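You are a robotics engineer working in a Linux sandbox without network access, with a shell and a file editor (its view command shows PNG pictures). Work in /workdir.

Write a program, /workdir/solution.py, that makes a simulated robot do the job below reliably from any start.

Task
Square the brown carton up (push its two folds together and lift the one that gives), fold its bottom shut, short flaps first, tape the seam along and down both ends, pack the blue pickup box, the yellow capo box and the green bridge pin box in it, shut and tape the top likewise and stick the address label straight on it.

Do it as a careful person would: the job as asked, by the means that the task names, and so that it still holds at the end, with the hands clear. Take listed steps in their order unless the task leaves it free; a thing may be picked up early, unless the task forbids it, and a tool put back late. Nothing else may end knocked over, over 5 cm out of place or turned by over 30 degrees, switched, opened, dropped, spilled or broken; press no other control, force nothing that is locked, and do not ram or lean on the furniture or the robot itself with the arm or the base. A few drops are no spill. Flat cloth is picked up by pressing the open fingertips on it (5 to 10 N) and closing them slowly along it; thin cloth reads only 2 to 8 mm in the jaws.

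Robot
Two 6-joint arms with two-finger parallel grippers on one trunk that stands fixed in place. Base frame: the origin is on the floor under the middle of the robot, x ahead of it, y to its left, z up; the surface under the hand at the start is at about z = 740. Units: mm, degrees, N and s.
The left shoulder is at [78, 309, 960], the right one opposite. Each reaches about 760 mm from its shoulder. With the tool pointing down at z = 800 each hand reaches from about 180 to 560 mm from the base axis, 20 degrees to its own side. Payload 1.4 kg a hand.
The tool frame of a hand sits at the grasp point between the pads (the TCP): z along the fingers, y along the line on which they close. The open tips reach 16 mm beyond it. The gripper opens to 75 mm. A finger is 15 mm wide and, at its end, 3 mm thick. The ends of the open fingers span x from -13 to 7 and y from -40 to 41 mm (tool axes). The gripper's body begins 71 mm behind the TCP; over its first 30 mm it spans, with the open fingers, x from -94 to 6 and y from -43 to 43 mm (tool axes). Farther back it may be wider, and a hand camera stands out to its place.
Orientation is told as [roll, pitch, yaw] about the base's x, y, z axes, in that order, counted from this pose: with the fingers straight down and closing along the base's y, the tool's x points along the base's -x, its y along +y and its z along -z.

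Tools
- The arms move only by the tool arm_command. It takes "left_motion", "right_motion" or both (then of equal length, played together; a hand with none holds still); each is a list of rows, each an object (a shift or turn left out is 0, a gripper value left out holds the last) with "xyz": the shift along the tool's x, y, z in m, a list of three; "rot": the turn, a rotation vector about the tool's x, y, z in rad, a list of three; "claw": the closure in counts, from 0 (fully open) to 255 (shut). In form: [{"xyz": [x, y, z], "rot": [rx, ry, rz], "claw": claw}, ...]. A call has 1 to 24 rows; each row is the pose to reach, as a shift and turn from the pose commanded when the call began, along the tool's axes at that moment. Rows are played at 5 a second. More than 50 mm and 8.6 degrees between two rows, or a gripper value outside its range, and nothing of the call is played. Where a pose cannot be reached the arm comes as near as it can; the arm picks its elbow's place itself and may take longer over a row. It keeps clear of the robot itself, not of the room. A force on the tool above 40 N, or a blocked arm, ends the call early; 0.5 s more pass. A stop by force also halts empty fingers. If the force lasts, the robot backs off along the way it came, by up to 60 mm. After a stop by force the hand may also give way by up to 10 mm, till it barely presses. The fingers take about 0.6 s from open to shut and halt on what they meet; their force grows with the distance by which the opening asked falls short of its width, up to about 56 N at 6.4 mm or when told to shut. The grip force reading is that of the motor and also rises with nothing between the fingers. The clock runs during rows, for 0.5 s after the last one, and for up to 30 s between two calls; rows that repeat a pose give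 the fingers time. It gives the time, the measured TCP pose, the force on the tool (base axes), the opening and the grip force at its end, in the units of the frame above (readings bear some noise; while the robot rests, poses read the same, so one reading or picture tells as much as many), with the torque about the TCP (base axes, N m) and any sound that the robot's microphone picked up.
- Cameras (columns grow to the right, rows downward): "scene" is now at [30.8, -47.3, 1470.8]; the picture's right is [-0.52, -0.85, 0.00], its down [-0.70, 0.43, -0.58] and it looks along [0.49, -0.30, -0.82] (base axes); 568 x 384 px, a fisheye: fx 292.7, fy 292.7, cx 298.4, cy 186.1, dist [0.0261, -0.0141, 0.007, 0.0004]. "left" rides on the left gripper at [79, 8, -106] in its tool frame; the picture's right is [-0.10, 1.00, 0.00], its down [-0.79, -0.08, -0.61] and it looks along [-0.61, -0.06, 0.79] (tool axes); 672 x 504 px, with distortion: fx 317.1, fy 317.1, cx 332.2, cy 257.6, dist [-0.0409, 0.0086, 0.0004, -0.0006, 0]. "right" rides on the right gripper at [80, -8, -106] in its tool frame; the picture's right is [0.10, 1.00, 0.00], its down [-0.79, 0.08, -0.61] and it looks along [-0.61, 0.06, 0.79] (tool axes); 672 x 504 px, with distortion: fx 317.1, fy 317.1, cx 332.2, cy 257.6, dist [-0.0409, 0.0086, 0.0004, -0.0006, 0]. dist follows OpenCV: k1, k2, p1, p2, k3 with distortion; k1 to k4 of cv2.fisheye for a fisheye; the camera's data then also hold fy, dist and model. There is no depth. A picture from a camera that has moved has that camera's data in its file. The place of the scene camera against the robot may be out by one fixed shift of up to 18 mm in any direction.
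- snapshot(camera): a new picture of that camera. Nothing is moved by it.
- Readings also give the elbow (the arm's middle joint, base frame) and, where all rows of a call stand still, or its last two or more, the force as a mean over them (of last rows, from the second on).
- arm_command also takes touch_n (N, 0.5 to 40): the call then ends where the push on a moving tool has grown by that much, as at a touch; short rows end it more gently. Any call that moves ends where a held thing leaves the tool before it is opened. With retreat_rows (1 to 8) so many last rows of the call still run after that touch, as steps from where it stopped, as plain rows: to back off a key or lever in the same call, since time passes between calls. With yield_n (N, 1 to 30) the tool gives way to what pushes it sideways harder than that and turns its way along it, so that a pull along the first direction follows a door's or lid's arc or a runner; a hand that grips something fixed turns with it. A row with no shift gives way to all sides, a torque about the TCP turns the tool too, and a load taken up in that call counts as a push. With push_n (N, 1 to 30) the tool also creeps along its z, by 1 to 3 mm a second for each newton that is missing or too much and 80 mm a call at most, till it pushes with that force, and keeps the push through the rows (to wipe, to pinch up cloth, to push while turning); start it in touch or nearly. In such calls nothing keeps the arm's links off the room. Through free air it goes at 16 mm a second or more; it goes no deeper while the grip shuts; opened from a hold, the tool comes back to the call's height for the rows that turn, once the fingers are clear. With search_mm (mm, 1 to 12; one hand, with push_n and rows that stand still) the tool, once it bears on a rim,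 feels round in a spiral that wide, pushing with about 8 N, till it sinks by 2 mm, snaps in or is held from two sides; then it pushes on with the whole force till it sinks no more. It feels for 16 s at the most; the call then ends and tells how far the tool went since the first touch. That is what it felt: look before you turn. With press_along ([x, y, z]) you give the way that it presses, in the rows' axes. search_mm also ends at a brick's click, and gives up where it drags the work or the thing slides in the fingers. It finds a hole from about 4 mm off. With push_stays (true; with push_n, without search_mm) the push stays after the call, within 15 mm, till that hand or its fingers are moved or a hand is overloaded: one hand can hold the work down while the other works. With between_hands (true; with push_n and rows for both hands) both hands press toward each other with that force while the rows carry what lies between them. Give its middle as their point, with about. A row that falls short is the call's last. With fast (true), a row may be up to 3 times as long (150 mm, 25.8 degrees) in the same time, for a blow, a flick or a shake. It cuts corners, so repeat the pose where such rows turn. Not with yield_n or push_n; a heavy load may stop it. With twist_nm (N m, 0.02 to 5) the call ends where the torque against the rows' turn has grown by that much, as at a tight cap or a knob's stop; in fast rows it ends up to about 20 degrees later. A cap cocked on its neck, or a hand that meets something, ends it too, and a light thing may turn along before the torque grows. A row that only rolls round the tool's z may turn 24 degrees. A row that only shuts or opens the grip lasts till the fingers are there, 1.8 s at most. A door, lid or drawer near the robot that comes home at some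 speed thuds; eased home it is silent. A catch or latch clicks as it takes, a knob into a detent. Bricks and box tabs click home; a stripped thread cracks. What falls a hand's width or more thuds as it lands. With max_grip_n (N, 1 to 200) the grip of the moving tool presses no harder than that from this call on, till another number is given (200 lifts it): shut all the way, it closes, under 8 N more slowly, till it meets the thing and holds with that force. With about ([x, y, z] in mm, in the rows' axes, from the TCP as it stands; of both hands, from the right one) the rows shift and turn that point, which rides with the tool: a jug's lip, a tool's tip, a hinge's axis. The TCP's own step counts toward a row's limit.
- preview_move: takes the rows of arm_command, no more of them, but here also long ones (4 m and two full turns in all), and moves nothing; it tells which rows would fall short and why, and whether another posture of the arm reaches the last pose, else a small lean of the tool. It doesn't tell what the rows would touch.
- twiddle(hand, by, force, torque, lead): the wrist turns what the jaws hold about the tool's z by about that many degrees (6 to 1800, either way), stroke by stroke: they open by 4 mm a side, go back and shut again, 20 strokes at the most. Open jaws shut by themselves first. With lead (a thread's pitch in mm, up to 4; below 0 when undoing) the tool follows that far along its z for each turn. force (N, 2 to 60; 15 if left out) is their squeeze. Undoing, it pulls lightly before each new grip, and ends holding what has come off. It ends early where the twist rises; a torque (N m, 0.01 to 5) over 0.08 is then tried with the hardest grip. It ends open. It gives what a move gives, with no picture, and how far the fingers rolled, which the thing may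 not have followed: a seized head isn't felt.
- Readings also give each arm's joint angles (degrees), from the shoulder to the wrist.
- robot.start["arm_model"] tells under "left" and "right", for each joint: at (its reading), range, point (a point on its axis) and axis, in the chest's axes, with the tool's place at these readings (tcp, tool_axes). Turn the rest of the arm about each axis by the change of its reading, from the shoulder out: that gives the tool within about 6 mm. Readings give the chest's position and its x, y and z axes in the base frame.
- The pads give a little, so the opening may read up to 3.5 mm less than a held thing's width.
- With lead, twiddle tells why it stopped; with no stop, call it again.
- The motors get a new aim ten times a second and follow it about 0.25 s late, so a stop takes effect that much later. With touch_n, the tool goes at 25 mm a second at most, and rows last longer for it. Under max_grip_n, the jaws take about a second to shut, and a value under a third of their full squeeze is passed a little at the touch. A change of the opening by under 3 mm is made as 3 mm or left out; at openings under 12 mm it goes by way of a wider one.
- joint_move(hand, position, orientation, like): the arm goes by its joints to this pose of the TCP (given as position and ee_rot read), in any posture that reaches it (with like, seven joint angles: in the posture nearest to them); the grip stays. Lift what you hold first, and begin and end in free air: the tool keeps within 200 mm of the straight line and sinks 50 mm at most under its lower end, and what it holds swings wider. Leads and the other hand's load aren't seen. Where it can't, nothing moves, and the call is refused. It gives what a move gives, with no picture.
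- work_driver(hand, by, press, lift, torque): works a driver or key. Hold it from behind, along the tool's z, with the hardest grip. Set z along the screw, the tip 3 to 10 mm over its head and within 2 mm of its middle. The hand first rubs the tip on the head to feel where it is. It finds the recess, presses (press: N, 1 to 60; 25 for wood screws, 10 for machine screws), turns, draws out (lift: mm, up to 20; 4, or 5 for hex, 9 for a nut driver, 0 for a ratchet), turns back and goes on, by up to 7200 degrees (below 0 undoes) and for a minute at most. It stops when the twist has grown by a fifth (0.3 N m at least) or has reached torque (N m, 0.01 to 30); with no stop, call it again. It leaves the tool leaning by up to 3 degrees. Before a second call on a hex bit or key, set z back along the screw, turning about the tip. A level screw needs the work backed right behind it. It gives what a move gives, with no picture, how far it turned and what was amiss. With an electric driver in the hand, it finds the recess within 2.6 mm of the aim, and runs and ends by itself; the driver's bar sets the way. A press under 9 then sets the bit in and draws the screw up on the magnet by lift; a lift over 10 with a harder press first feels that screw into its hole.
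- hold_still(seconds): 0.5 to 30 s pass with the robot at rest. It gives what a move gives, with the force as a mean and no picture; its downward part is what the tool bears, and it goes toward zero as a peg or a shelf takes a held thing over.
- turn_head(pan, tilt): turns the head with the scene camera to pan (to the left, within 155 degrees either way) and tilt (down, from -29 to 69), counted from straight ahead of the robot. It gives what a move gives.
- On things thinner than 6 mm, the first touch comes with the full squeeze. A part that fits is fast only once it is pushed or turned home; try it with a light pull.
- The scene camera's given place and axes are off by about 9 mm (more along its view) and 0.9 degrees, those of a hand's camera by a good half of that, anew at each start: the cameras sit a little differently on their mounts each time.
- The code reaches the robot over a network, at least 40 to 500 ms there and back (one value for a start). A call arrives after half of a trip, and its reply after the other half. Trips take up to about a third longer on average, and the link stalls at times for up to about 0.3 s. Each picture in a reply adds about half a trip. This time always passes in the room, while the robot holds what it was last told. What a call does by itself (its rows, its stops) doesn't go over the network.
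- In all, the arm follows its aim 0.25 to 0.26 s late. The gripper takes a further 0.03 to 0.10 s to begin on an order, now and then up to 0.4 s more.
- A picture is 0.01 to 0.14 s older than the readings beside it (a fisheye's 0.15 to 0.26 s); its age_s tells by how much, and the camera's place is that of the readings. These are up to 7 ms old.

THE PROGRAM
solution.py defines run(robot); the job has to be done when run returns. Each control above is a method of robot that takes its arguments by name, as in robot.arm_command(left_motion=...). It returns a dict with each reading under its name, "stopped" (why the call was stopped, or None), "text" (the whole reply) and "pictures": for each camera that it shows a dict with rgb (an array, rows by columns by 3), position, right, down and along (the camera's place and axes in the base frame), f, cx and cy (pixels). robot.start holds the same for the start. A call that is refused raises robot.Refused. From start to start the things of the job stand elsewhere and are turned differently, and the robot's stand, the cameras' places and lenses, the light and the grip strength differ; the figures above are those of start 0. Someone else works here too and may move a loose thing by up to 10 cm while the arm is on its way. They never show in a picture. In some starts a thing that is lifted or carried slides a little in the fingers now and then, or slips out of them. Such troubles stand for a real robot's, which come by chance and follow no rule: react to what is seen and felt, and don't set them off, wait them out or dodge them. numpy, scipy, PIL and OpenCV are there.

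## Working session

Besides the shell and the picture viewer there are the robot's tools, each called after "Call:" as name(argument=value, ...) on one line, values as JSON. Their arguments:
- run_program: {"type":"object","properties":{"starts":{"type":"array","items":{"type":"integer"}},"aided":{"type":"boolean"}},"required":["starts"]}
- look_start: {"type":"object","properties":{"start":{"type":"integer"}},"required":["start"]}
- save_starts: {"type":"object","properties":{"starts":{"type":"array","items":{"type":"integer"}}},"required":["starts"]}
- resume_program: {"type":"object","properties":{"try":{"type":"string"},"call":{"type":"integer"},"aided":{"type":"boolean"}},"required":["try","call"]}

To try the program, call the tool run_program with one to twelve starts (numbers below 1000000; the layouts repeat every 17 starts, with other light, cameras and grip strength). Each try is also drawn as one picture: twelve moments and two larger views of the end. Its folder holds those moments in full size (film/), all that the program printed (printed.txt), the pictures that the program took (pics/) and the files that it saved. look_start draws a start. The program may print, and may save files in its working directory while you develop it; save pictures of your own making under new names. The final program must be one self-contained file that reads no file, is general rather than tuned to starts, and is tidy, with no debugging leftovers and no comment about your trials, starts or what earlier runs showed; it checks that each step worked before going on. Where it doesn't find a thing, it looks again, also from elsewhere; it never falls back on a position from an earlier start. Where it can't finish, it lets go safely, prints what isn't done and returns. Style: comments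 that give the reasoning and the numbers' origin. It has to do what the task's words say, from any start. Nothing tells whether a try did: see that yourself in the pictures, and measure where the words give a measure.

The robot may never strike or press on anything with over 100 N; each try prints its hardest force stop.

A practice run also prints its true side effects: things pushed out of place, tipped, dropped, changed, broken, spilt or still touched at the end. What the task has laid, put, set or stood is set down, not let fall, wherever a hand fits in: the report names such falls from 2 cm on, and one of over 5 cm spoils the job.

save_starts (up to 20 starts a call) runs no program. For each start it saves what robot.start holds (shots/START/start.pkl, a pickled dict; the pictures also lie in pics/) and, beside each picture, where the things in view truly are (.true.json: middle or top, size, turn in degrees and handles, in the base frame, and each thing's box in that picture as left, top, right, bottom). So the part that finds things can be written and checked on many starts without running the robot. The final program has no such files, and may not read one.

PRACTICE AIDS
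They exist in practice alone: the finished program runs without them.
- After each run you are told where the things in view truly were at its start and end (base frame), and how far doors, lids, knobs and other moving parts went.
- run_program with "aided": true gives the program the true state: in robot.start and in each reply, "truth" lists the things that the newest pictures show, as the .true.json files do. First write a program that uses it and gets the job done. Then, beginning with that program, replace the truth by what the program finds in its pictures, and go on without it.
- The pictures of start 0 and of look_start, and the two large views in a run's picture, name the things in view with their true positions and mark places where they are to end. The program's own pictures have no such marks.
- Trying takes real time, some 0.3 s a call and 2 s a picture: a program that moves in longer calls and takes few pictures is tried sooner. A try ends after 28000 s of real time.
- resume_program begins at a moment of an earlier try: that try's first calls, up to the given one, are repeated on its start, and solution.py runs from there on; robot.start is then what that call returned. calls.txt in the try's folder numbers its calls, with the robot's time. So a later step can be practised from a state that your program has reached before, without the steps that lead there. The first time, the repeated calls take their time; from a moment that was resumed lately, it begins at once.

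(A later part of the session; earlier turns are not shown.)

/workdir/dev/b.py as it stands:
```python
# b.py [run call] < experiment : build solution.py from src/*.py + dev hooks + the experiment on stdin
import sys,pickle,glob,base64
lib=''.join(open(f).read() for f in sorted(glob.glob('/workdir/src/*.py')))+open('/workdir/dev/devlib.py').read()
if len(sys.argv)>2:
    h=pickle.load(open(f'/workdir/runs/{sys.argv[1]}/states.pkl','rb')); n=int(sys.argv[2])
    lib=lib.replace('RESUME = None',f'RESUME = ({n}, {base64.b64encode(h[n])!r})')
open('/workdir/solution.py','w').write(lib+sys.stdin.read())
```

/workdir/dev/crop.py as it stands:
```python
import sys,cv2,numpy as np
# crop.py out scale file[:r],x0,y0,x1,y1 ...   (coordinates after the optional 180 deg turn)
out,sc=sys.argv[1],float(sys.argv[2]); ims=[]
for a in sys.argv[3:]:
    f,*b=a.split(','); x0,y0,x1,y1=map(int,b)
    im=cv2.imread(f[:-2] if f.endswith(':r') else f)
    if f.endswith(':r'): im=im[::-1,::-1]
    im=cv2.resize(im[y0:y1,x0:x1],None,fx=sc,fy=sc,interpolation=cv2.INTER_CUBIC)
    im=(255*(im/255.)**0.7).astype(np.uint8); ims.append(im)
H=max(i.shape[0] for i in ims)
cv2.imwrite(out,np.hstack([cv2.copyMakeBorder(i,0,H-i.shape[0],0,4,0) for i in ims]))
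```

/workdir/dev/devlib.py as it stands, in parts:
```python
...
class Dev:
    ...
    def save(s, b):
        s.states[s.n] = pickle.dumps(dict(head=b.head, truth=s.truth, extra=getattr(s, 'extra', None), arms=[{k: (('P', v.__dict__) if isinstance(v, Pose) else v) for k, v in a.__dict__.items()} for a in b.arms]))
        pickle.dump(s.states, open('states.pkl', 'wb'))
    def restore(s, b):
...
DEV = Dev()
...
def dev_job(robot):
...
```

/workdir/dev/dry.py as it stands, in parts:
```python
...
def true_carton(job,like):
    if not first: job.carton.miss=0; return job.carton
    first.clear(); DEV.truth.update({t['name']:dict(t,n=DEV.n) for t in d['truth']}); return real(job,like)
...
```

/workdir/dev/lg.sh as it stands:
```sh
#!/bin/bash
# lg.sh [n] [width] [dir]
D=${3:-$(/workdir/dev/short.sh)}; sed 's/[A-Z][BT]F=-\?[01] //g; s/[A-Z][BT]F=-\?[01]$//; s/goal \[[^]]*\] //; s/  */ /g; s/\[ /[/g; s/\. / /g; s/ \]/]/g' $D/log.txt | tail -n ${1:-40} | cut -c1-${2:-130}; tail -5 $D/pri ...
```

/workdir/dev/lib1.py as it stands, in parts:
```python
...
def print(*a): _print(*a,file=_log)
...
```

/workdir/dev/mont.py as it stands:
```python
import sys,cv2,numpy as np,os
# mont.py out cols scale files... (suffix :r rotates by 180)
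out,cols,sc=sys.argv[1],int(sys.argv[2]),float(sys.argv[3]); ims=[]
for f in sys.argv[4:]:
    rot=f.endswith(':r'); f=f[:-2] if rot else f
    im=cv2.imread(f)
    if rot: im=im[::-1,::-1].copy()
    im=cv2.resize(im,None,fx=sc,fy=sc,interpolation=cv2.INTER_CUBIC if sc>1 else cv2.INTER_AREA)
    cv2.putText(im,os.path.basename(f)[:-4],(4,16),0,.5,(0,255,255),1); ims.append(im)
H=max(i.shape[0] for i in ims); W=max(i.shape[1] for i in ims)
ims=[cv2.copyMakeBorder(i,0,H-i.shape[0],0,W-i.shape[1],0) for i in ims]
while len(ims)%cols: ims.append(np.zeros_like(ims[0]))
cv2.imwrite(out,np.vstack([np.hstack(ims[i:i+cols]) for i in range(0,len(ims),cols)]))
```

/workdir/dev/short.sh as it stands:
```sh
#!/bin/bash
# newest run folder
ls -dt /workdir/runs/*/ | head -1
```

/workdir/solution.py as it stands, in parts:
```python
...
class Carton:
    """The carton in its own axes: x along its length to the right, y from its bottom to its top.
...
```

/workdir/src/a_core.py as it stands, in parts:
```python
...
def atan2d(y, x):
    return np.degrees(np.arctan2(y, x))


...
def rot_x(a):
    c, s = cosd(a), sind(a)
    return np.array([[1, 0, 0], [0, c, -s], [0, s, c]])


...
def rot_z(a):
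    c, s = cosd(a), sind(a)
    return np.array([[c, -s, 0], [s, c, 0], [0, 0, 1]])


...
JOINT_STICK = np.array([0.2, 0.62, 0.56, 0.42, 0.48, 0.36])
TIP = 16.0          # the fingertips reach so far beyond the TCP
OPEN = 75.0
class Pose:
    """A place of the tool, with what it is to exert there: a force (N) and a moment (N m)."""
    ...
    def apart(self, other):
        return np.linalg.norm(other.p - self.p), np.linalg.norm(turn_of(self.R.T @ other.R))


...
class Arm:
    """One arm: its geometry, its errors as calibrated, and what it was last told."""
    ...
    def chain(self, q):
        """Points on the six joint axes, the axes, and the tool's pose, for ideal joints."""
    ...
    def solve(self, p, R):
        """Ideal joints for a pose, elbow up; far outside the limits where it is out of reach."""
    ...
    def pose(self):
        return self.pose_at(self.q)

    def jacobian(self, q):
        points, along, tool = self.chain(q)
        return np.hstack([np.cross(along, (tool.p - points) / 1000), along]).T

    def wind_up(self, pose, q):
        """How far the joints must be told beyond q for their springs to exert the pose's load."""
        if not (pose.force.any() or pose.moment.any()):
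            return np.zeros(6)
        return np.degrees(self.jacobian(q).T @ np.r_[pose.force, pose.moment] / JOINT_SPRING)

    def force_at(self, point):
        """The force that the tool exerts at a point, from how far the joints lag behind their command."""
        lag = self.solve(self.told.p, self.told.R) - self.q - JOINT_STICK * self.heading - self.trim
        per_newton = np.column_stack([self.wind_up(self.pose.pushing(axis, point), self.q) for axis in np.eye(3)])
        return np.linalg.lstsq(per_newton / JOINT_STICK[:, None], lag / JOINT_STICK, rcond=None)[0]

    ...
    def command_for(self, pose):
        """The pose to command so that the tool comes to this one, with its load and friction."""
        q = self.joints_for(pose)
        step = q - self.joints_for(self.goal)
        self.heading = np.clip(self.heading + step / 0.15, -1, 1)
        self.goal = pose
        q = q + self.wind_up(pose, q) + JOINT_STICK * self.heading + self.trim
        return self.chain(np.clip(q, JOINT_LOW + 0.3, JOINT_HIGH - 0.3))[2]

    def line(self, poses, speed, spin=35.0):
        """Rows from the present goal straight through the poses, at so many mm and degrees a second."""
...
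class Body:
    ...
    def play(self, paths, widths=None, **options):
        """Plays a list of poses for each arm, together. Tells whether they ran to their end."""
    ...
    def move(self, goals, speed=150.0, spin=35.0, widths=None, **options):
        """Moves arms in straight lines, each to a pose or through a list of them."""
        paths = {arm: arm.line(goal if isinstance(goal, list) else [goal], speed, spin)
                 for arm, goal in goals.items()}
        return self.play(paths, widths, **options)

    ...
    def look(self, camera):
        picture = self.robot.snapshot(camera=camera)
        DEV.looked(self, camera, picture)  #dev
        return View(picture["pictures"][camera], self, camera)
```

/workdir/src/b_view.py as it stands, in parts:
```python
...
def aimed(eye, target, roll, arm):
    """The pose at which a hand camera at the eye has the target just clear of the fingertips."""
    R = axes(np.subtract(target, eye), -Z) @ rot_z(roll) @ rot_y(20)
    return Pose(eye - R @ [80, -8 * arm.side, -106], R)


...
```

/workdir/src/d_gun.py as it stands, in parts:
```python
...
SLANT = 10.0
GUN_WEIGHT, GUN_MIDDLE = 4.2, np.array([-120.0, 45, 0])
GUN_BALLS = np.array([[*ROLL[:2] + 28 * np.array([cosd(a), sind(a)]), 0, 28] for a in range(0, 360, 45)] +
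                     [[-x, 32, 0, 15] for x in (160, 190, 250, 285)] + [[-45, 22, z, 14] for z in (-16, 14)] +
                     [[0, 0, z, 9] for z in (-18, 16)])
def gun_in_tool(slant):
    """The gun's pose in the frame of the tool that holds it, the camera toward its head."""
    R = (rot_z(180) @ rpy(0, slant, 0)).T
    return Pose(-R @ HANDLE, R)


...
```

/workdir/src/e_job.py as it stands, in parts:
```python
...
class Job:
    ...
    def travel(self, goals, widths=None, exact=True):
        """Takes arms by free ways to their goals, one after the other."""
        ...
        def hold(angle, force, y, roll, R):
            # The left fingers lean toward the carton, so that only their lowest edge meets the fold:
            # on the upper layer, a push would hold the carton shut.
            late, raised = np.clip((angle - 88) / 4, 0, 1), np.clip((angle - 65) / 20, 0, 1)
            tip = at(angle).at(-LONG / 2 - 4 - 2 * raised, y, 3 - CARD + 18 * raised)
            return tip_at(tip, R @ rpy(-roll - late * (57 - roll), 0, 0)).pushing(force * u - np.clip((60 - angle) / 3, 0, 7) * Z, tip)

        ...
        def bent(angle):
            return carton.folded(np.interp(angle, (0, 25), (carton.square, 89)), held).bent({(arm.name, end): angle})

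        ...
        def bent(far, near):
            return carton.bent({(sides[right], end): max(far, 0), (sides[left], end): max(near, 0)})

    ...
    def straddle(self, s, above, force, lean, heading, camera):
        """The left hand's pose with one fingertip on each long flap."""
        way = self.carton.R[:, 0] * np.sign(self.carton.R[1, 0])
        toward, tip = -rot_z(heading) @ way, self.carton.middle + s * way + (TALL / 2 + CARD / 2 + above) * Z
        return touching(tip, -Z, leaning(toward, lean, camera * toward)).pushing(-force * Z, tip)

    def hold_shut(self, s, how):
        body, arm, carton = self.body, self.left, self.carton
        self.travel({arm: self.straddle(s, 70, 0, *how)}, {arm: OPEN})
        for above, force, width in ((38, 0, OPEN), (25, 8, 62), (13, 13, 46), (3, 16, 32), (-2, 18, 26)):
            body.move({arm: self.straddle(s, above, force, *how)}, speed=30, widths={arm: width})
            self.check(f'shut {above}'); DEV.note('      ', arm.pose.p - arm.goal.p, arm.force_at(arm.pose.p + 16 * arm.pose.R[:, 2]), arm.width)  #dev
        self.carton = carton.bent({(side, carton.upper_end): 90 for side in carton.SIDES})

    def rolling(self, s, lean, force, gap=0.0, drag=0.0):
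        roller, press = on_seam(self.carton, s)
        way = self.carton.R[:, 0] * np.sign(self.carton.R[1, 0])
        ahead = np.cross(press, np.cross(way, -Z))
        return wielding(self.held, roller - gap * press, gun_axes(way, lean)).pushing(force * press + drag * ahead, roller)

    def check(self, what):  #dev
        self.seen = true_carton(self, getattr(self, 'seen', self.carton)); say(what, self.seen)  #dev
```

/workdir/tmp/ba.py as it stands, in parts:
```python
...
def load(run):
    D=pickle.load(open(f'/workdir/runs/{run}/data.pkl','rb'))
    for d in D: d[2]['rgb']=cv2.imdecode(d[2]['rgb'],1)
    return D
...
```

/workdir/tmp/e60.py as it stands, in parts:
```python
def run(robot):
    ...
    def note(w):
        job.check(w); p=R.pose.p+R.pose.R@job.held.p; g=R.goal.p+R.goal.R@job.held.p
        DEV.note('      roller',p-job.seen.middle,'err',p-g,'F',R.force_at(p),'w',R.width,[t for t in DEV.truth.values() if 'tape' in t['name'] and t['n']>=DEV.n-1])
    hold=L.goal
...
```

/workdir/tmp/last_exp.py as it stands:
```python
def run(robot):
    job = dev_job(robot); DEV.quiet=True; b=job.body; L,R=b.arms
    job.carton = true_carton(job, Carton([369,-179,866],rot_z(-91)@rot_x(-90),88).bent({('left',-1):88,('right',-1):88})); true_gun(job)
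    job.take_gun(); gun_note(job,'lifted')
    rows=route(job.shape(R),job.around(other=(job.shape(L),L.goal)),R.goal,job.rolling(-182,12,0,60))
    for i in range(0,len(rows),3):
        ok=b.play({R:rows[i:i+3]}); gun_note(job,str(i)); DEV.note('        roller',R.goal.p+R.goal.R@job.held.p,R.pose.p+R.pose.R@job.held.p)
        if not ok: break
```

```bash
cd /workdir; grep -l blocked runs/*/log.txt | tr '\n' ' '; grep -h blocked runs/0[3-6]*/log.txt | cut -c1-110; cat > tmp/t.py <<'E'
from off import *
import re
A={'l':Arm('left'),'r':Arm('right')}
rows=[]
for f in sorted(glob.glob('/workdir/runs/0[3-6]*/states.pkl')):
    S=pickle.load(open(f,'rb')); log=open(f.replace('states.pkl','log.txt')).read()
    bl={int(m[1]):m[2][0] for m in re.finditer(r'(\d+) STOP stopped in row \d+ \((\w+) hand\): the arm was blocked',log)}
    prev=None
    for n in sorted(S):
        d=pickle.loads(S[n])
        for a,k in zip(d['arms'],'lr'):
            t=Pose(**a['told'][1]); lag=A[k].solve(t.p,t.R)-a['q']; mm,deg=t.apart(A[k].chain(a['q'])[2])
            nxt=[m for m in sorted(S) if m>n][:1]
            rows.append((f[14:25],n,k,mm,deg,lag,bool(nxt and bl.get(nxt[0])==k)))
print('before a block:')
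for r in rows:
    if r[-1]: print(r[0],r[1],r[2],round(r[3]),round(r[4],1),r[5])
print('largest unblocked:')
for r in sorted(rows,key=lambda r:-r[3])[:14]: print(r[0],r[1],r[2],round(r[3]),round(r[4],1),r[5],r[6])
print()
for r in sorted(rows,key=lambda r:-abs(r[5]).max())[:8]: print(r[0],r[1],r[2],round(r[3]),round(r[4],1),r[5],r[6])
E
dev/py tmp/t.py
```

```text
runs/013_start11/log.txt runs/028_start11/log.txt runs/034_start11/log.txt runs/036_start11/log.txt runs/038_start11/log.txt runs/039_start11/log.txt runs/050_start11/log.txt runs/061_start11/log.txt 17 STOP stopped in row 4 (right hand): the arm was blocked (hand on something outside); the commanded pose is 
20 STOP stopped in row 5 (right hand): the arm was blocked (hand on something outside); the commanded pose is 
50 STOP stopped in row 6 (left hand): the arm was blocked; the commanded pose is now the measured one ["left j
36 STOP stopped in row 4 (left hand): the arm was blocked; the commanded pose is now the measured one ["left j
125 STOP stopped in row 6 (left hand): the arm was blocked (hand on something outside); the commanded pose is 
127 STOP stopped in row 9 (left hand): the arm was blocked (hand on something outside); the commanded pose is 
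183 STOP stopped in row 1 (left hand): the arm was blocked (hand on something outside); the commanded pose is 
before a block:
034_start11 15 r 142 29.4 [  7.8   3.8   3.7   4.  -26.9   9.7]
036_start11 18 r 144 29.0 [  8.    4.1   3.    3.5 -26.8   9.2]
038_start11 48 l 8 0.9 [ 0.7  0.9 -1.1  0.7 -0.1  0.4]
039_start11 34 l 73 13.8 [  2.   -0.2  -3.2 -10.   -3.1   2.4]
050_start11 123 l 93 16.4 [ 2.9  2.4  3.3 10.1 -1.7  0.8]
050_start11 125 l 146 24.6 [ 2.3  5.8  4.2 14.2 -1.5  0.4]
061_start11 181 l 122 22.0 [-0.   6.9  3.9 10.3  6.4  0. ]
largest unblocked:
053_start11 119 l 578 77.7 [ 57.1  74.7 -36.9  28.4  12.3   7.6] False
053_start11 120 l 573 77.7 [ 56.8  72.9 -34.8  27.2  13.1   6.8] False
053_start11 127 l 573 76.6 [ 57.4  71.6 -33.8  26.9  13.3   8. ] False
053_start11 125 l 572 77.0 [ 57.1  71.5 -33.2  26.8  13.7   7.6] False
053_start11 143 l 572 76.8 [ 57.2  71.6 -33.7  26.7  13.5   7.7] False
053_start11 129 l 572 76.8 [ 57.3  71.6 -33.8  26.9  13.5   7.7] False
053_start11 145 l 572 76.8 [ 57.2  71.6 -33.7  26.7  13.5   7.7] False
053_start11 133 l 572 76.8 [ 57.3  71.6 -33.8  26.8  13.5   7.7] False
053_start11 131 l 572 76.8 [ 57.3  71.6 -33.8  26.9  13.5   7.7] False
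053_start11 135 l 572 76.8 [ 57.3  71.5 -33.7  26.8  13.5   7.6] False
053_start11 141 l 572 76.8 [ 57.3  71.6 -33.8  26.9  13.5   7.7] False
053_start11 137 l 572 76.8 [ 57.3  71.6 -33.8  26.8  13.5   7.6] False
053_start11 139 l 572 76.8 [ 57.3  71.6 -33.8  26.8  13.5   7.6] False
053_start11 121 l 569 77.5 [ 56.9  72.5 -34.3  26.9  15.    7.2] False

053_start11 119 l 578 77.7 [ 57.1  74.7 -36.9  28.4  12.3   7.6] False
053_start11 118 l 545 68.9 [ 45.7  74.7 -36.9  23.4   9.6   6.1] False
053_start11 120 l 573 77.7 [ 56.8  72.9 -34.8  27.2  13.1   6.8] False
053_start11 121 l 569 77.5 [ 56.9  72.5 -34.3  26.9  15.    7.2] False
053_start11 127 l 573 76.6 [ 57.4  71.6 -33.8  26.9  13.3   8. ] False
053_start11 143 l 572 76.8 [ 57.2  71.6 -33.7  26.7  13.5   7.7] False
053_start11 141 l 572 76.8 [ 57.3  71.6 -33.8  26.9  13.5   7.7] False
053_start11 145 l 572 76.8 [ 57.2  71.6 -33.7  26.7  13.5   7.7] False
```

```bash
cd /workdir; cat >> tmp/t.py <<'E'
print('----')
rows=[r for r in rows if not r[0].startswith(('053','054'))]
for r in sorted(rows,key=lambda r:-r[3])[:16]: print(r[0],r[1],r[2],round(r[3]),round(r[4],1),r[5],r[6])
print()
for r in sorted(rows,key=lambda r:-r[4])[:10]: print(r[0],r[1],r[2],round(r[3]),round(r[4],1),r[5],r[6])
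E
dev/py tmp/t.py | sed -n '/----/,$p'; grep -h -B1 -A1 blocked runs/013_start11/log.txt runs/028_start11/log.txt | cut -c1-200 | head -20
```

```text
----
034_start11 17 r 191 37.4 [ 10.4   6.4   6.    1.4 -34.6  15.1] False
036_start11 20 r 191 37.3 [ 10.    6.    5.5   3.5 -34.   13.8] False
061_start11 183 l 163 30.8 [ 0.2  8.4  4.8 16.5  9.5 -0.4] False
050_start11 127 l 154 26.3 [ 1.8  6.1  4.1 16.  -1.8 -0.4] False
057_start11 158 l 146 24.2 [-3.   7.8  4.9  9.3  8.5 -1.2] False
050_start11 125 l 146 24.6 [ 2.3  5.8  4.2 14.2 -1.5  0.4] True
036_start11 18 r 144 29.0 [  8.    4.1   3.    3.5 -26.8   9.2] True
034_start11 15 r 142 29.4 [  7.8   3.8   3.7   4.  -26.9   9.7] True
057_start11 156 l 132 21.3 [-2.9  6.9  4.8  7.4  7.9 -1.1] False
035_start11 160 r 131 6.4 [ -1.8  43.1  13.8 -53.7  -3.8   1.9] False
035_start11 152 r 131 6.8 [ -1.9  43.6  13.5 -53.9  -4.5   1.8] False
035_start11 159 r 131 6.1 [ -1.6  42.9  14.  -54.2  -3.5   2.2] False
035_start11 151 r 130 7.3 [ -2.9  43.3  13.4 -53.6  -4.5   1.7] False
035_start11 153 r 129 7.0 [ -1.7  43.6  13.3 -54.1  -4.7   2.4] False
035_start11 161 r 128 6.0 [ -3.7  32.8  16.2 -46.2  -3.9   0.1] False
035_start11 158 r 126 6.2 [ -1.9  34.   15.7 -47.1  -3.8   2.1] False

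034_start11 17 r 191 37.4 [ 10.4   6.4   6.    1.4 -34.6  15.1] False
036_start11 20 r 191 37.3 [ 10.    6.    5.5   3.5 -34.   13.8] False
056_start11 114 l 65 36.5 [  9.6  10.8   0.4 -19.   22.5 -27.1] False
061_start11 183 l 163 30.8 [ 0.2  8.4  4.8 16.5  9.5 -0.4] False
034_start11 15 r 142 29.4 [  7.8   3.8   3.7   4.  -26.9   9.7] True
036_start11 18 r 144 29.0 [  8.    4.1   3.    3.5 -26.8   9.2] True
050_start11 127 l 154 26.3 [ 1.8  6.1  4.1 16.  -1.8 -0.4] False
035_start11 41 r 115 25.9 [  5.3   0.8   2.6  10.5 -21.8   5.2] False
033_start11 22 r 117 25.9 [  5.6   1.    2.4  10.6 -21.5   5.7] False
034_start11 10 r 113 25.5 [  4.9   0.5   2.6  11.8 -20.4   5.5] False
    46.6 C[409.0, -121.0, 785.0] y-75.0 t22 BBF=0 BTF=0 BW=178 FBF=0 FTF=0 LBF=-0 LTF=0 LW=2
STOP stopped in row 8 (right hand): the arm was blocked; the commanded pose is now the measured one
r cmd [ 521.7 -312.7  953.3] got [ 521.7 -312.7  953.3] [-2.1, -43.4, 7.4] F [0.1, -0.6, 1.1] w 0.0 dq [-0.   0.   0.  -0.1  0.   0. ]
--
   roller [ 405.7 -393.7  757.9] gz [-99.7  -6.2  -5.5] al 0.9 tilt 93.1 TRUE tilt 84 yaw -168.0 true-read: handle [2.4 3.  1.8] centre [-11.9   3.7   1.7]
STOP stopped in row 16 (right hand): the arm was blocked; the commanded pose is now the measured one
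54 r cmd [ 395.7 -345.4  980.1] got [ 395.7 -345.4  980.1] [-30.2, -71.3, 30.0] F [0.8, 0.3, -0.3] w 21.6 dq [-0.  0.  0.  0. -0.  0.]
```

```bash
cd /workdir
python3 - <<'E'
s=open('/workdir/src/a_core.py').read()
s=s.replace("""        q = q + self.wind_up(pose, q) + JOINT_STICK * self.heading + self.trim
""","""        wound = self.wind_up(pose, q)
        lead = 1000 * np.linalg.norm(self.jacobian(q)[:3] @ np.radians(wound))
        q = q + wound * min(1, MOST_LEAD / max(lead, 1)) + JOINT_STICK * self.heading + self.trim
""")
s=s.replace("TIP = 16.0 ","MOST_LEAD = 125.0   # an arm that is about 150 mm short of its command counts as blocked\nTIP = 16.0 ")
open('/workdir/src/a_core.py','w').write(s)
s=open('/workdir/src/e_job.py').read()
s=s.replace("((38, 0, OPEN), (25, 8, 62), (13, 13, 46), (3, 16, 32), (-2, 18, 26))","((38, 0, OPEN), (25, 7, 62), (13, 11, 46), (3, 14, 32), (0, 15, 26))")
open('/workdir/src/e_job.py','w').write(s)
E
sed -i "s/,\[t for t in DEV.truth.values() if 'tape' in t\['name'\] and t\['n'\]>=DEV.n-1\]/,L.pose.p-L.goal.p,[t for t in DEV.truth.values() if 'tape' in t['name'] and 'gun' not in t['name']]/" tmp/e60.py; python3 dev/dry.py 058_start11 153 < tmp/e60.py | tail -1
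```

```text
dry ok 33.6 s
```

Call:
resume_program(try="058_start11", call=153, aided=true)

```text
start 11: the program ran to its end; ended at 299 s after 45 calls; force stops 0; side effects: order carton back bottom is still touched; order carton front bottom is still touched; order gun is still touched; picture: runs/062_start11/film.png
truly, at the start (base frame, mm): brown carton middle [386.0, -157.0, 742.0], turned -86.0 degrees; blue pickup box middle [261.0, 81.0, 758.0], turned 111.0 degrees; brown carton inside top [342.0, -160.0, 818.0], turned -86.0 degrees; yellow capo box middle [411.0, 72.0, 754.0], turned 136.0 degrees; green bridge pin box middle [453.0, 190.0, 753.0], turned 128.0 degrees; address label middle [584.0, 97.0, 815.0], turned -85.0 degrees; knurled brass nut middle [256.0, 400.0, 756.0], turned -90.0 degrees; chrome dome knob middle [310.0, 410.0, 749.0], turned -90.0 degrees; knurled brass nut middle [256.0, 350.0, 756.0], turned -90.0 degrees; new potentiometer middle [363.0, 417.0, 758.0], turned -90.0 degrees; chrome dome knob middle [310.0, 350.0, 749.0], turned -90.0 degrees; nut rail middle [256.0, 350.0, 747.0], turned -90.0 degrees; brown carton left bottom flap middle [299.0, -128.0, 748.0], turned to 0.0 degrees (shut 90.0, open 0.0); brown carton front bottom flap middle [298.0, -163.0, 742.0], turned to 0.0 degrees (shut 90.0, open 0.0); new potentiometer middle [363.0, 349.0, 758.0], turned -90.0 degrees; knurled brass nut middle [256.0, 300.0, 756.0], turned -90.0 degrees
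truly, at the end (base frame, mm): brown carton middle [374.0, -157.0, 866.0], turned -91.0 degrees; blue pickup box middle [261.0, 81.0, 758.0], turned 111.0 degrees; brown carton inside top [451.0, -159.0, 911.0], turned -91.0 degrees; yellow capo box middle [411.0, 72.0, 754.0], turned 136.0 degrees; green bridge pin box middle [453.0, 190.0, 753.0], turned 128.0 degrees; address label middle [584.0, 97.0, 815.0], turned -85.0 degrees; brown carton left bottom flap middle [452.0, -87.0, 913.0], turned to 90.0 degrees (shut 90.0, open 0.0); brown carton front bottom flap middle [413.0, -158.0, 917.0], turned to 90.3 degrees (shut 90.0, open 0.0); brown carton back bottom flap middle [490.0, -163.0, 917.0], turned to 90.3 degrees (shut 90.0, open 0.0); red tape gun middle [449.0, -184.0, 1079.0], turned -92.0 degrees; brown carton left wall middle [453.0, -49.0, 866.0], turned to 88.5 degrees (shut 90.0, open 0.0); brown carton back wall middle [528.0, -163.0, 866.0], turned to 91.5 degrees (shut 90.0, open 0.0); brown carton right wall middle [450.0, -272.0, 866.0], turned to 88.5 degrees (shut 90.0, open 0.0); brown carton front top flap middle [375.0, -158.0, 778.0], turned to 1.0 degrees (shut 90.0, open 0.0); carton leaflet middle [679.0, -207.0, 873.0], turned -87.0 degrees; label feeder middle [610.0, 99.0, 777.0], turned -85.0 degrees
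truly, parts that move: brown carton left bottom flap turns from 90 (shut) to 0 (open) degrees: 0 at the start, 0 to 90 on the way, 90 at the end; brown carton front bottom flap turns from 90 (shut) to 0 (open) degrees: 0 at the start, 0 to 90.3 on the way, 90.3 at the end; brown carton back bottom flap turns from 90 (shut) to 0 (open) degrees: 53.1 at the start, 53 to 90.3 on the way, 90.3 at the end; brown carton right bottom flap turns from 90 (shut) to 0 (open) degrees: 88.3 at the start, 88.2 to 90 on the way, 90 at the end; brown carton back wall turns from 90 (shut) to 0 (open) degrees: 91.5 at the start, 91.5 to 91.5 on the way, 91.5 at the end; brown carton left wall turns from 90 (shut) to 0 (open) degrees: 88.5 at the start, 88.5 to 88.5 on the way, 88.5 at the end; brown carton front top flap turns from 90 (shut) to 0 (open) degrees: 0.7 at the start, 0.7 to 1.1 on the way, 1 at the end; brown carton left top flap turns from 90 (shut) to 0 (open) degrees: 1.1 at the start, 1.1 to 1.1 on the way, 1.1 at the end
```

```bash
cd /workdir; dev/lg.sh 19 200; D=$(dev/short.sh); ls $D/*.jpg | tail -9 | tr '\n' ' '
```

```text
 181 shut 3 mid [449.4 -181 866] u [-4 -100 0.] v [-0 -0 -100.] sq 88 low 0.3 FB90 RB90 BB90 BT2 LB90 
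 [-1.4 0.6 -8.8] [-0.2 0.8 -12.4] 32.0
 183 shut 0 mid [449.4 -181 866] u [-4 -100 0.] v [-0 -0 -100.] sq 88 low 0.3 FB90 RB90 BB90 BT2 LB90 
 [1.3 -0.3 -6.7] [-0.5 0.8 -14.1] 26.0
 186 before mid [449.4 -181 866] u [-4 -100 0.] v [-0 -0 -100.] sq 88 low 0.3 FB90 RB90 BB90 BT2 LB90 
 188 pressed mid [451.1 -160.8 866.1] u [-1 -100 0.] v [0 -0 -100.] sq 88 low 0.3 FB90 RB90 BB90 BT2 LB90 
 roller [-5.7 -122.9 1.3] err [1.1 22.7 -1.6] F [1.3 4.6 3.5] w 21.6 [-6.7 -14.5 -6.2] []
189 TEXT ['heard: rip']
 190 up mid [451.2 -160.5 866] u [-2 -100 0.] v [-0 -0 -100.] sq 88 low 0.4 FB90 RB90 BB90 BT2 LB90 
 roller [8.3 -123.2 51.3] err [15.2 22.6 16.4] F [1 4.6 4] w 21.6 [-6.6 -14.5 -6.1] []
191 TEXT ['heard: rip, rip']
 192 edge mid [451.3 -160.7 866] u [-2 -100 0.] v [-0 -0 -100.] sq 88 low 0.3 FB90 RB90 BB90 BT2 LB90 
 roller [-5.7 -87.2 63.7] err [-0.1 23 -0.9] F [1.1 -0.1 -3.9] w 21.6 [-5.4 -11 -6.6] []
193 TEXT ['heard: rip']
 194 -40 mid [451.3 -160.4 866] u [-1 -100 0.] v [-0 -0 -100.] sq 88 low 0.3 FB90 RB90 BB90 BT2 LB90 
 roller [-5.5 -48.1 64.1] err [-2 12.4 -0.4] F [1 0.8 -3.6] w 21.6 [-5.3 -10.9 -6.6] []
196 TEXT ['heard: rip']
 197 5 mid [451.3 -160.5 866] u [-1 -100 0.] v [-0 -0 -100.] sq 88 low 0.4 FB90 RB90 BB90 BT2 LB90 
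 roller [-2.2 -4.9 64.4] err [-0.5 10.6 -0.1] F [0.9 1 -3.5] w 21.6 [-5.3 -10.7 -6.6] []
/workdir/runs/062_start11//v184s.jpg /workdir/runs/062_start11//v186s.jpg /workdir/runs/062_start11//v188s.jpg /workdir/runs/062_start11//v190s.jpg /workdir/runs/062_start11//v192s.jpg /workdir/runs/062_start11//v194s.jpg /workdir/runs/062_start11//v195l.jpg /workdir/runs/062_start11//v197s.jpg /workdir/runs/062_start11//v198l.jpg 
```

```bash
cd /workdir; D=runs/062_start11; python3 dev/crop.py tmp/c.png 3 $D/v188s.jpg,250,90,450,270 $D/v192s.jpg,250,90,450,270 ; python3 dev/crop.py tmp/d.png 3 $D/v194s.jpg,250,90,450,270 $D/v197s.jpg,250,90,450,270; python3 dev/mont.py tmp/m.png 2 1 $D/v195l.jpg $D/v198l.jpg; python3 - <<'E'
from PIL import Image
ims=[Image.open(f'/workdir/tmp/{n}.png') for n in 'cdm']
W=max(i.width for i in ims); o=Image.new('RGB',(W,sum(i.height for i in ims))); y=0
for i in ims: o.paste(i,(0,y)); y+=i.height
o.save('/workdir/tmp/o.png')
E
```

```text
(no output)
```

View /workdir/tmp/o.png

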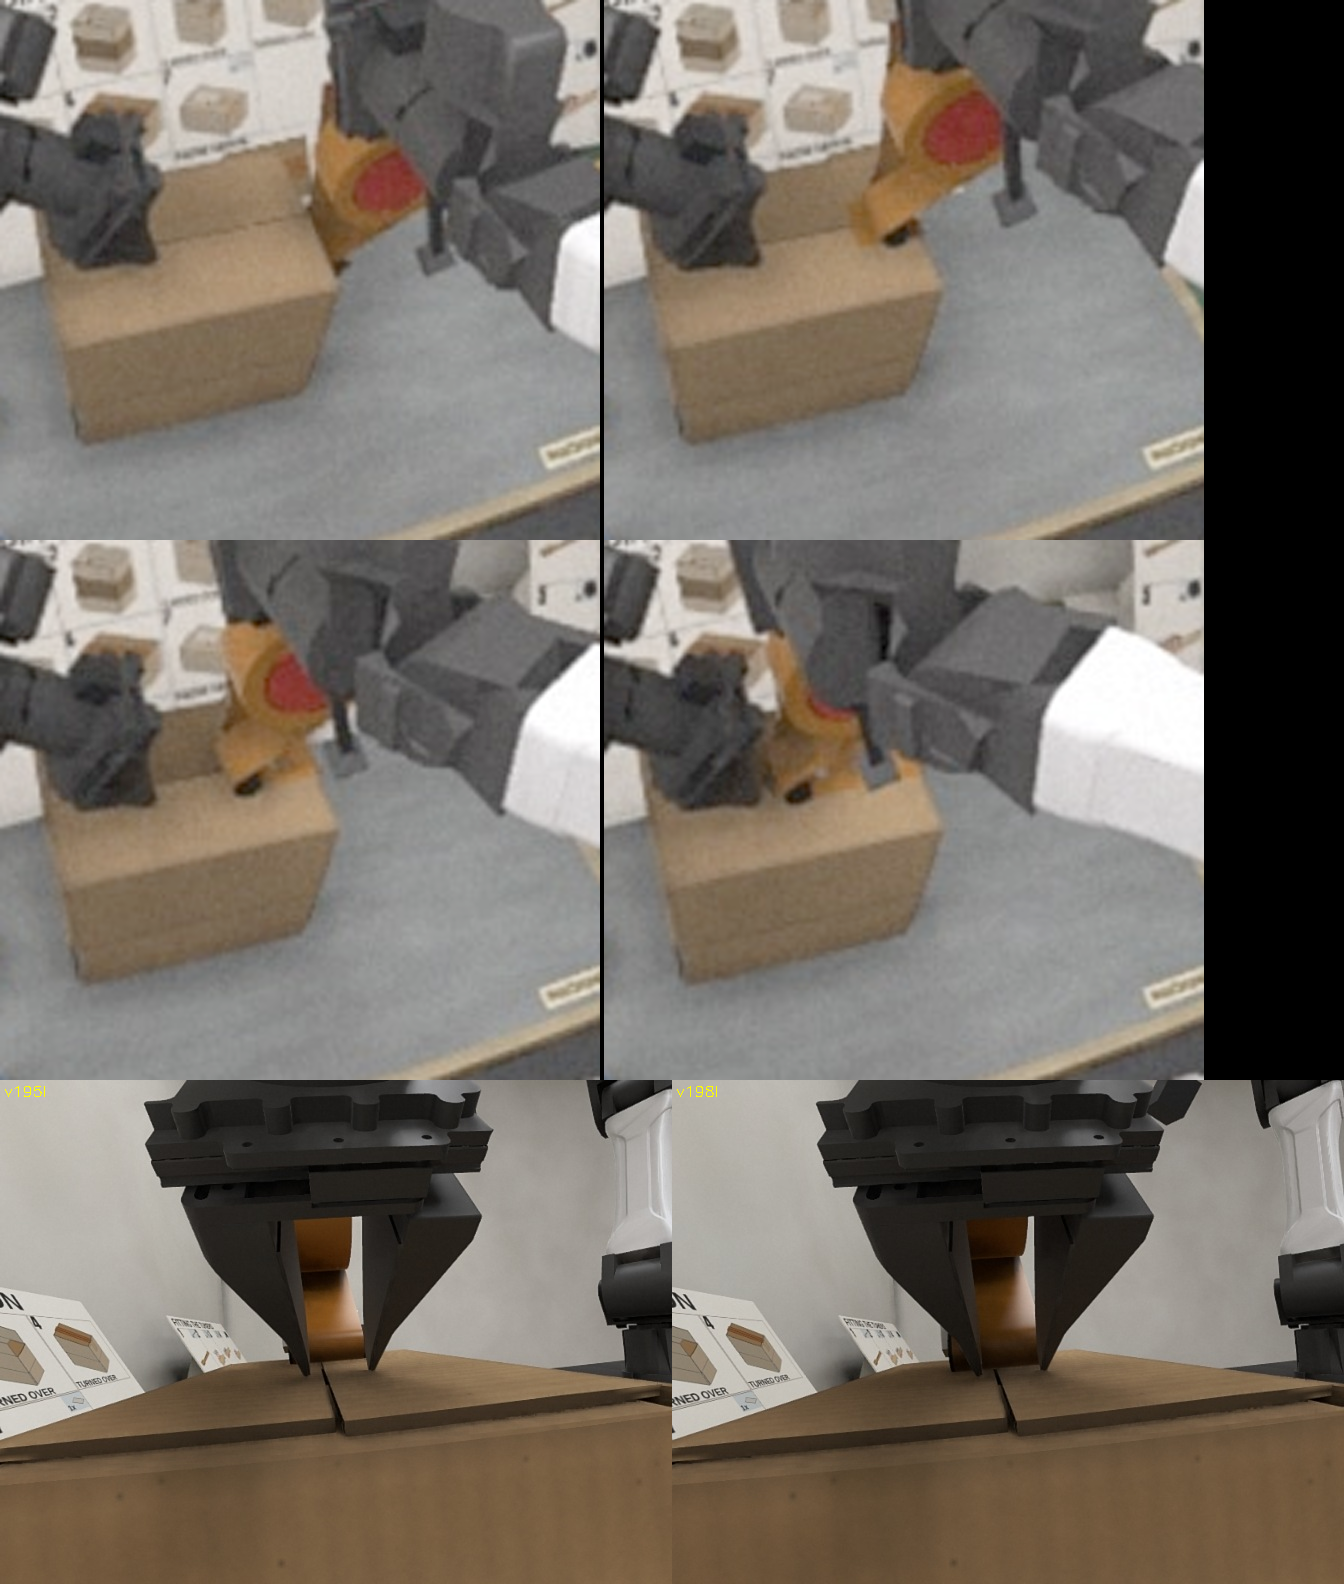

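```bash
cd /workdir
cat > tmp/tape_head.py <<'E'
def start(robot):
    global job,b,L,R,note,go
    job = dev_job(robot); DEV.quiet=True; b=job.body; L,R=b.arms
    job.carton = true_carton(job, Carton([369,-179,866],rot_z(-91)@rot_x(-90),88).bent({(s,-1):90 for s in Carton.SIDES}))
    job.held=gun_in_tool(SLANT); job.things.pop('red tape gun',None)
    job.load[R] = np.column_stack([job.held.p + GUN_BALLS[:, :3] @ job.held.R.T, GUN_BALLS[:, 3]])
    def note(w):
        job.check(w); p=R.pose.p+R.pose.R@job.held.p; g=R.goal.p+R.goal.R@job.held.p; G=R.pose.R@job.held.R
        DEV.note('      roller',p-job.seen.middle,'err',p-g,'lean',round(atan2d(-G[1,0],-G[2,0])),'F',R.force_at(p)-GUN_WEIGHT*Z,[t for t in DEV.truth.values() if 'tape' in t['name'] and 'gun' not in t['name']])
    def go(*steps,speed=30):
        b.play({R:R.line([job.rolling(*s) for s in steps],speed,20)})
E
cat tmp/tape_head.py - > tmp/e63.py <<'E'
def run(robot):
    start(robot)
    go((5,12,7))
    b.move({L:job.straddle(60,0,0,52,0,-1)}); b.move({L:job.straddle(120,50,0,52,0,-1)}); note('left off')
    m=job.carton.middle
    job.travel({L:aimed(m+[-60,430,-10],m+[0,110,10],0,L)},{L:OPEN},False); b.look('left')
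    go((100,40,7)); note('100'); b.look('left')
    go((113,48,6),(118,50,4),(122,52,2),(127,55,0,-1),(132,55,0,-2),speed=10); note('132'); b.look('left')
    go((170,55,0,-6),speed=20); note('170'); b.look('left')
    go((205,55,0,-10),speed=20); note('205'); b.look('left')
    for lean in (45,38,30,22):
        go((205,lean,0,-10)); note(f'lean {lean}'); b.look('left')
    go((205,22,0,30)); note('off'); b.look('left')
E
python3 dev/dry.py 062_start11 196 < tmp/e63.py | tail -8
```

```text
route left 0.0 6 [13 13] 
dry ok 29.0 s
```

Call:
resume_program(try="062_start11", call=196, aided=true)

```text
start 11: the program ran to its end; ended at 345 s after 36 calls; force stops 0; side effects: order gun is still touched; picture: runs/063_start11/film.png
truly, at the start (base frame, mm): brown carton middle [386.0, -157.0, 742.0], turned -86.0 degrees; blue pickup box middle [261.0, 81.0, 758.0], turned 111.0 degrees; brown carton inside top [342.0, -160.0, 818.0], turned -86.0 degrees; yellow capo box middle [411.0, 72.0, 754.0], turned 136.0 degrees; green bridge pin box middle [453.0, 190.0, 753.0], turned 128.0 degrees; address label middle [584.0, 97.0, 815.0], turned -85.0 degrees; knurled brass nut middle [256.0, 400.0, 756.0], turned -90.0 degrees; chrome dome knob middle [310.0, 410.0, 749.0], turned -90.0 degrees; knurled brass nut middle [256.0, 350.0, 756.0], turned -90.0 degrees; new potentiometer middle [363.0, 417.0, 758.0], turned -90.0 degrees; chrome dome knob middle [310.0, 350.0, 749.0], turned -90.0 degrees; nut rail middle [256.0, 350.0, 747.0], turned -90.0 degrees; brown carton left bottom flap middle [299.0, -128.0, 748.0], turned to 0.0 degrees (shut 90.0, open 0.0); brown carton front bottom flap middle [298.0, -163.0, 742.0], turned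 to 0.0 degrees (shut 90.0, open 0.0); new potentiometer middle [363.0, 349.0, 758.0], turned -90.0 degrees; knurled brass nut middle [256.0, 300.0, 756.0], turned -90.0 degrees
truly, at the end (base frame, mm): brown carton middle [374.0, -189.0, 866.0], turned -88.0 degrees; blue pickup box middle [261.0, 81.0, 758.0], turned 111.0 degrees; yellow capo box middle [411.0, 72.0, 754.0], turned 136.0 degrees; green bridge pin box middle [453.0, 190.0, 753.0], turned 128.0 degrees; address label middle [584.0, 97.0, 815.0], turned -85.0 degrees; red tape gun middle [455.0, 8.0, 1000.0], turned -89.0 degrees; cream coil cover middle [422.0, 280.0, 749.0], turned -90.0 degrees; new potentiometer middle [363.0, 281.0, 758.0], turned -90.0 degrees; brown carton left bottom flap middle [448.0, -115.0, 913.0], turned to 90.0 degrees (shut 90.0, open 0.0); chrome dome knob middle [310.0, 290.0, 749.0], turned -90.0 degrees; brown carton left wall middle [448.0, -77.0, 866.0], turned to 88.5 degrees (shut 90.0, open 0.0); cream coil cover middle [538.0, 280.0, 749.0], turned -90.0 degrees; label feeder middle [610.0, 99.0, 777.0], turned -85.0 degrees; new potentiometer middle [363.0, 349.0, 758.0], turned -90.0 degrees; brown carton left top flap middle [448.0, -78.0, 782.0], turned to 1.1 degrees (shut 90.0, open 0.0); chrome dome knob middle [310.0, 350.0, 749.0], turned -90.0 degrees
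truly, parts that move: brown carton left bottom flap turns from 90 (shut) to 0 (open) degrees: 0 at the start, 0 to 90 on the way, 90 at the end; brown carton front bottom flap turns from 90 (shut) to 0 (open) degrees: 0 at the start, 0 to 90.3 on the way, 90.3 at the end; brown carton back bottom flap turns from 90 (shut) to 0 (open) degrees: 53.1 at the start, 53 to 90.3 on the way, 90.2 at the end; brown carton right bottom flap turns from 90 (shut) to 0 (open) degrees: 88.3 at the start, 88.2 to 90 on the way, 90 at the end; brown carton back wall turns from 90 (shut) to 0 (open) degrees: 91.5 at the start, 91.5 to 91.5 on the way, 91.5 at the end; brown carton left wall turns from 90 (shut) to 0 (open) degrees: 88.5 at the start, 88.5 to 88.5 on the way, 88.5 at the end; brown carton front top flap turns from 90 (shut) to 0 (open) degrees: 0.7 at the start, 0.7 to 1.1 on the way, 1 at the end; brown carton left top flap turns from 90 (shut) to 0 (open) degrees: 1.1 at the start, 1.1 to 1.1 on the way, 1.1 at the end
```

```bash
cd /workdir; dev/lg.sh 40 170; D=$(dev/short.sh); python3 dev/mont.py tmp/m.png 4 0.6 $D/v*l.jpg
```

```text
 201 left off mid [451.3 -160.4 866.1] u [-1 -100 -0.] v [-0 0 -100.] sq 88 low 0.5 FB90 RB90 BB90 LB90 
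 roller [-2.6 -3.5 64.5] err [-2.8 -8.6 0.1] lean 13 F [-0.6 0.3 -5.8] []
route left 0.0 6 [13 13] 
204 TEXT ['heard: rip, rip, rip, rip']
205 TEXT ['heard: rip']
 206 100 mid [450.7 -160.8 865.3] u [-2 -100 -1.] v [-1 1 -100.] sq 88 low -1.7 FB90 RB90 BB90 LB90 
 roller [-1.3 94.6 67.4] err [-3.4 -5.8 2.2] lean 41 F [1.2 1.1 -6.3] []
208 TEXT ['heard: rip']
 210 132 mid [450.8 -163.9 865.3] u [-2 -100 -1.] v [-1 1 -100.] sq 88 low -1.7 FB90 RB90 BB90 LB90 
 roller [2.5 124.6 68] err [0.2 -2.4 14.6] lean 56 F [-0 0.6 -2.9] []
 213 170 mid [450.7 -164.1 865.8] u [-1 -100 -0.] v [-0 0 -100.] sq 88 low -0.3 FB90 RB90 BB90 LB90 
 roller [1.9 122.3 27.7] err [-0.4 -0.9 12.7] lean 56 F [0.4 0.6 -2.4] []
 216 205 mid [450.9 -164.6 865.4] u [-1 -100 -1.] v [-0 1 -100.] sq 88 low -1.1 FB90 RB90 BB90 LB90 
 roller [7.7 131.7 1.1] err [5.6 12.1 20.8] lean 53 F [0.2 -0.7 -3.8] []
 219 lean 45 mid [450.6 -167.2 866.2] u [-0 -100 -0.] v [0 0 -100.] sq 88 low 0.5 FB90 RB90 BB90 LB90 
 roller [2.6 122.4 -14.7] err [0.2 0.1 5.7] lean 47 F [0.7 0.4 -2.3] []
 222 lean 38 mid [451 -168 866.] u [-0 -100 -0.] v [-0 0 -100.] sq 88 low 0.3 FB90 RB90 BB90 LB90 
 roller [3.5 125.1 -14.8] err [1.5 2 5.5] lean 39 F [1 0.3 -2.2] []
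 225 lean 30 mid [450.6 -175 866.2] u [1 -100 0.] v [1 -0 -100.] sq 88 low 0.3 FB90 RB90 BB90 LB90 
 roller [4.9 136.5 -13.6] err [2.5 6.4 6.8] lean 30 F [1.7 -0.1 -2.2] []
 228 lean 22 mid [450.7 -189.1 866.2] u [2 -100 0.] v [0 -0 -100.] sq 88 low 0.4 FB90 RB90 BB90 LB90 
 roller [5.1 149.8 -14.8] err [2.8 5.6 5.6] lean 22 F [1.2 -0.1 -2] []
 231 off mid [450.7 -189.1 865.9] u [2 -100 -0.] v [-0 0 -100.] sq 88 low 0.1 FB90 RB90 BB90 LB90 
 roller [4.5 184.1 -11.9] err [1.7 -0 8.2] lean 23 F [0.9 0.2 -2] []
```

View /workdir/tmp/m.png

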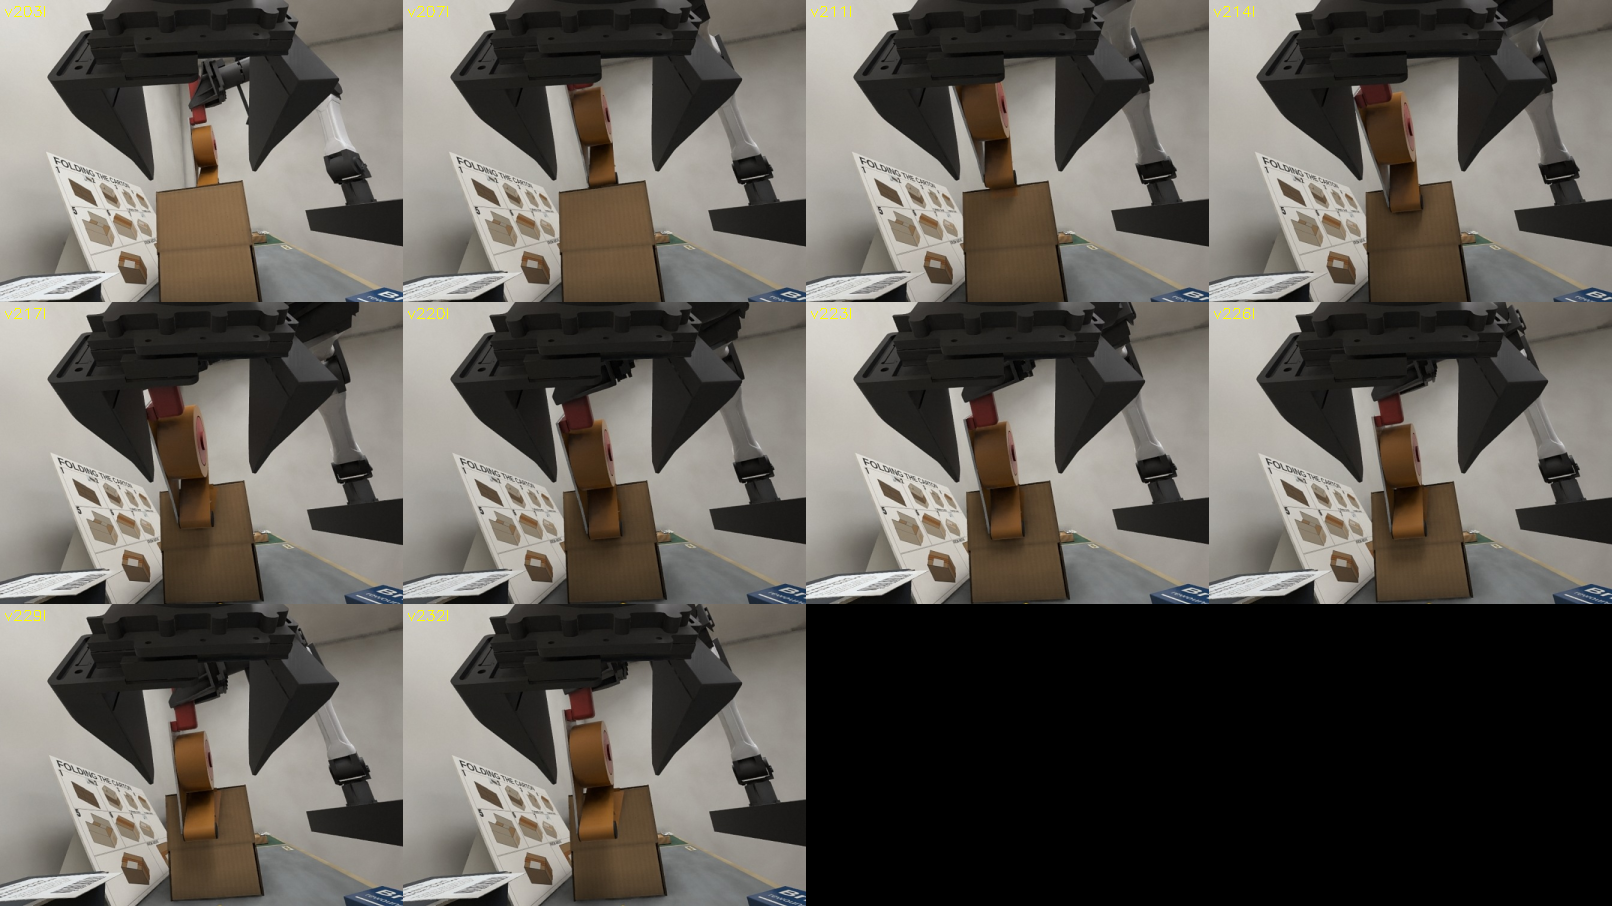

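```bash
cd /workdir; D=runs/063_start11; python3 dev/crop.py tmp/c.png 3 $D/v232l.jpg,230,200,480,480 $D/v231s.jpg,200,70,430,300; grep -v "^ *$" $D/log.txt | grep -i "TEXT"
```

```text
204 TEXT ['heard: rip, rip, rip, rip']
205 TEXT ['heard: rip']
208 TEXT ['heard: rip']
```

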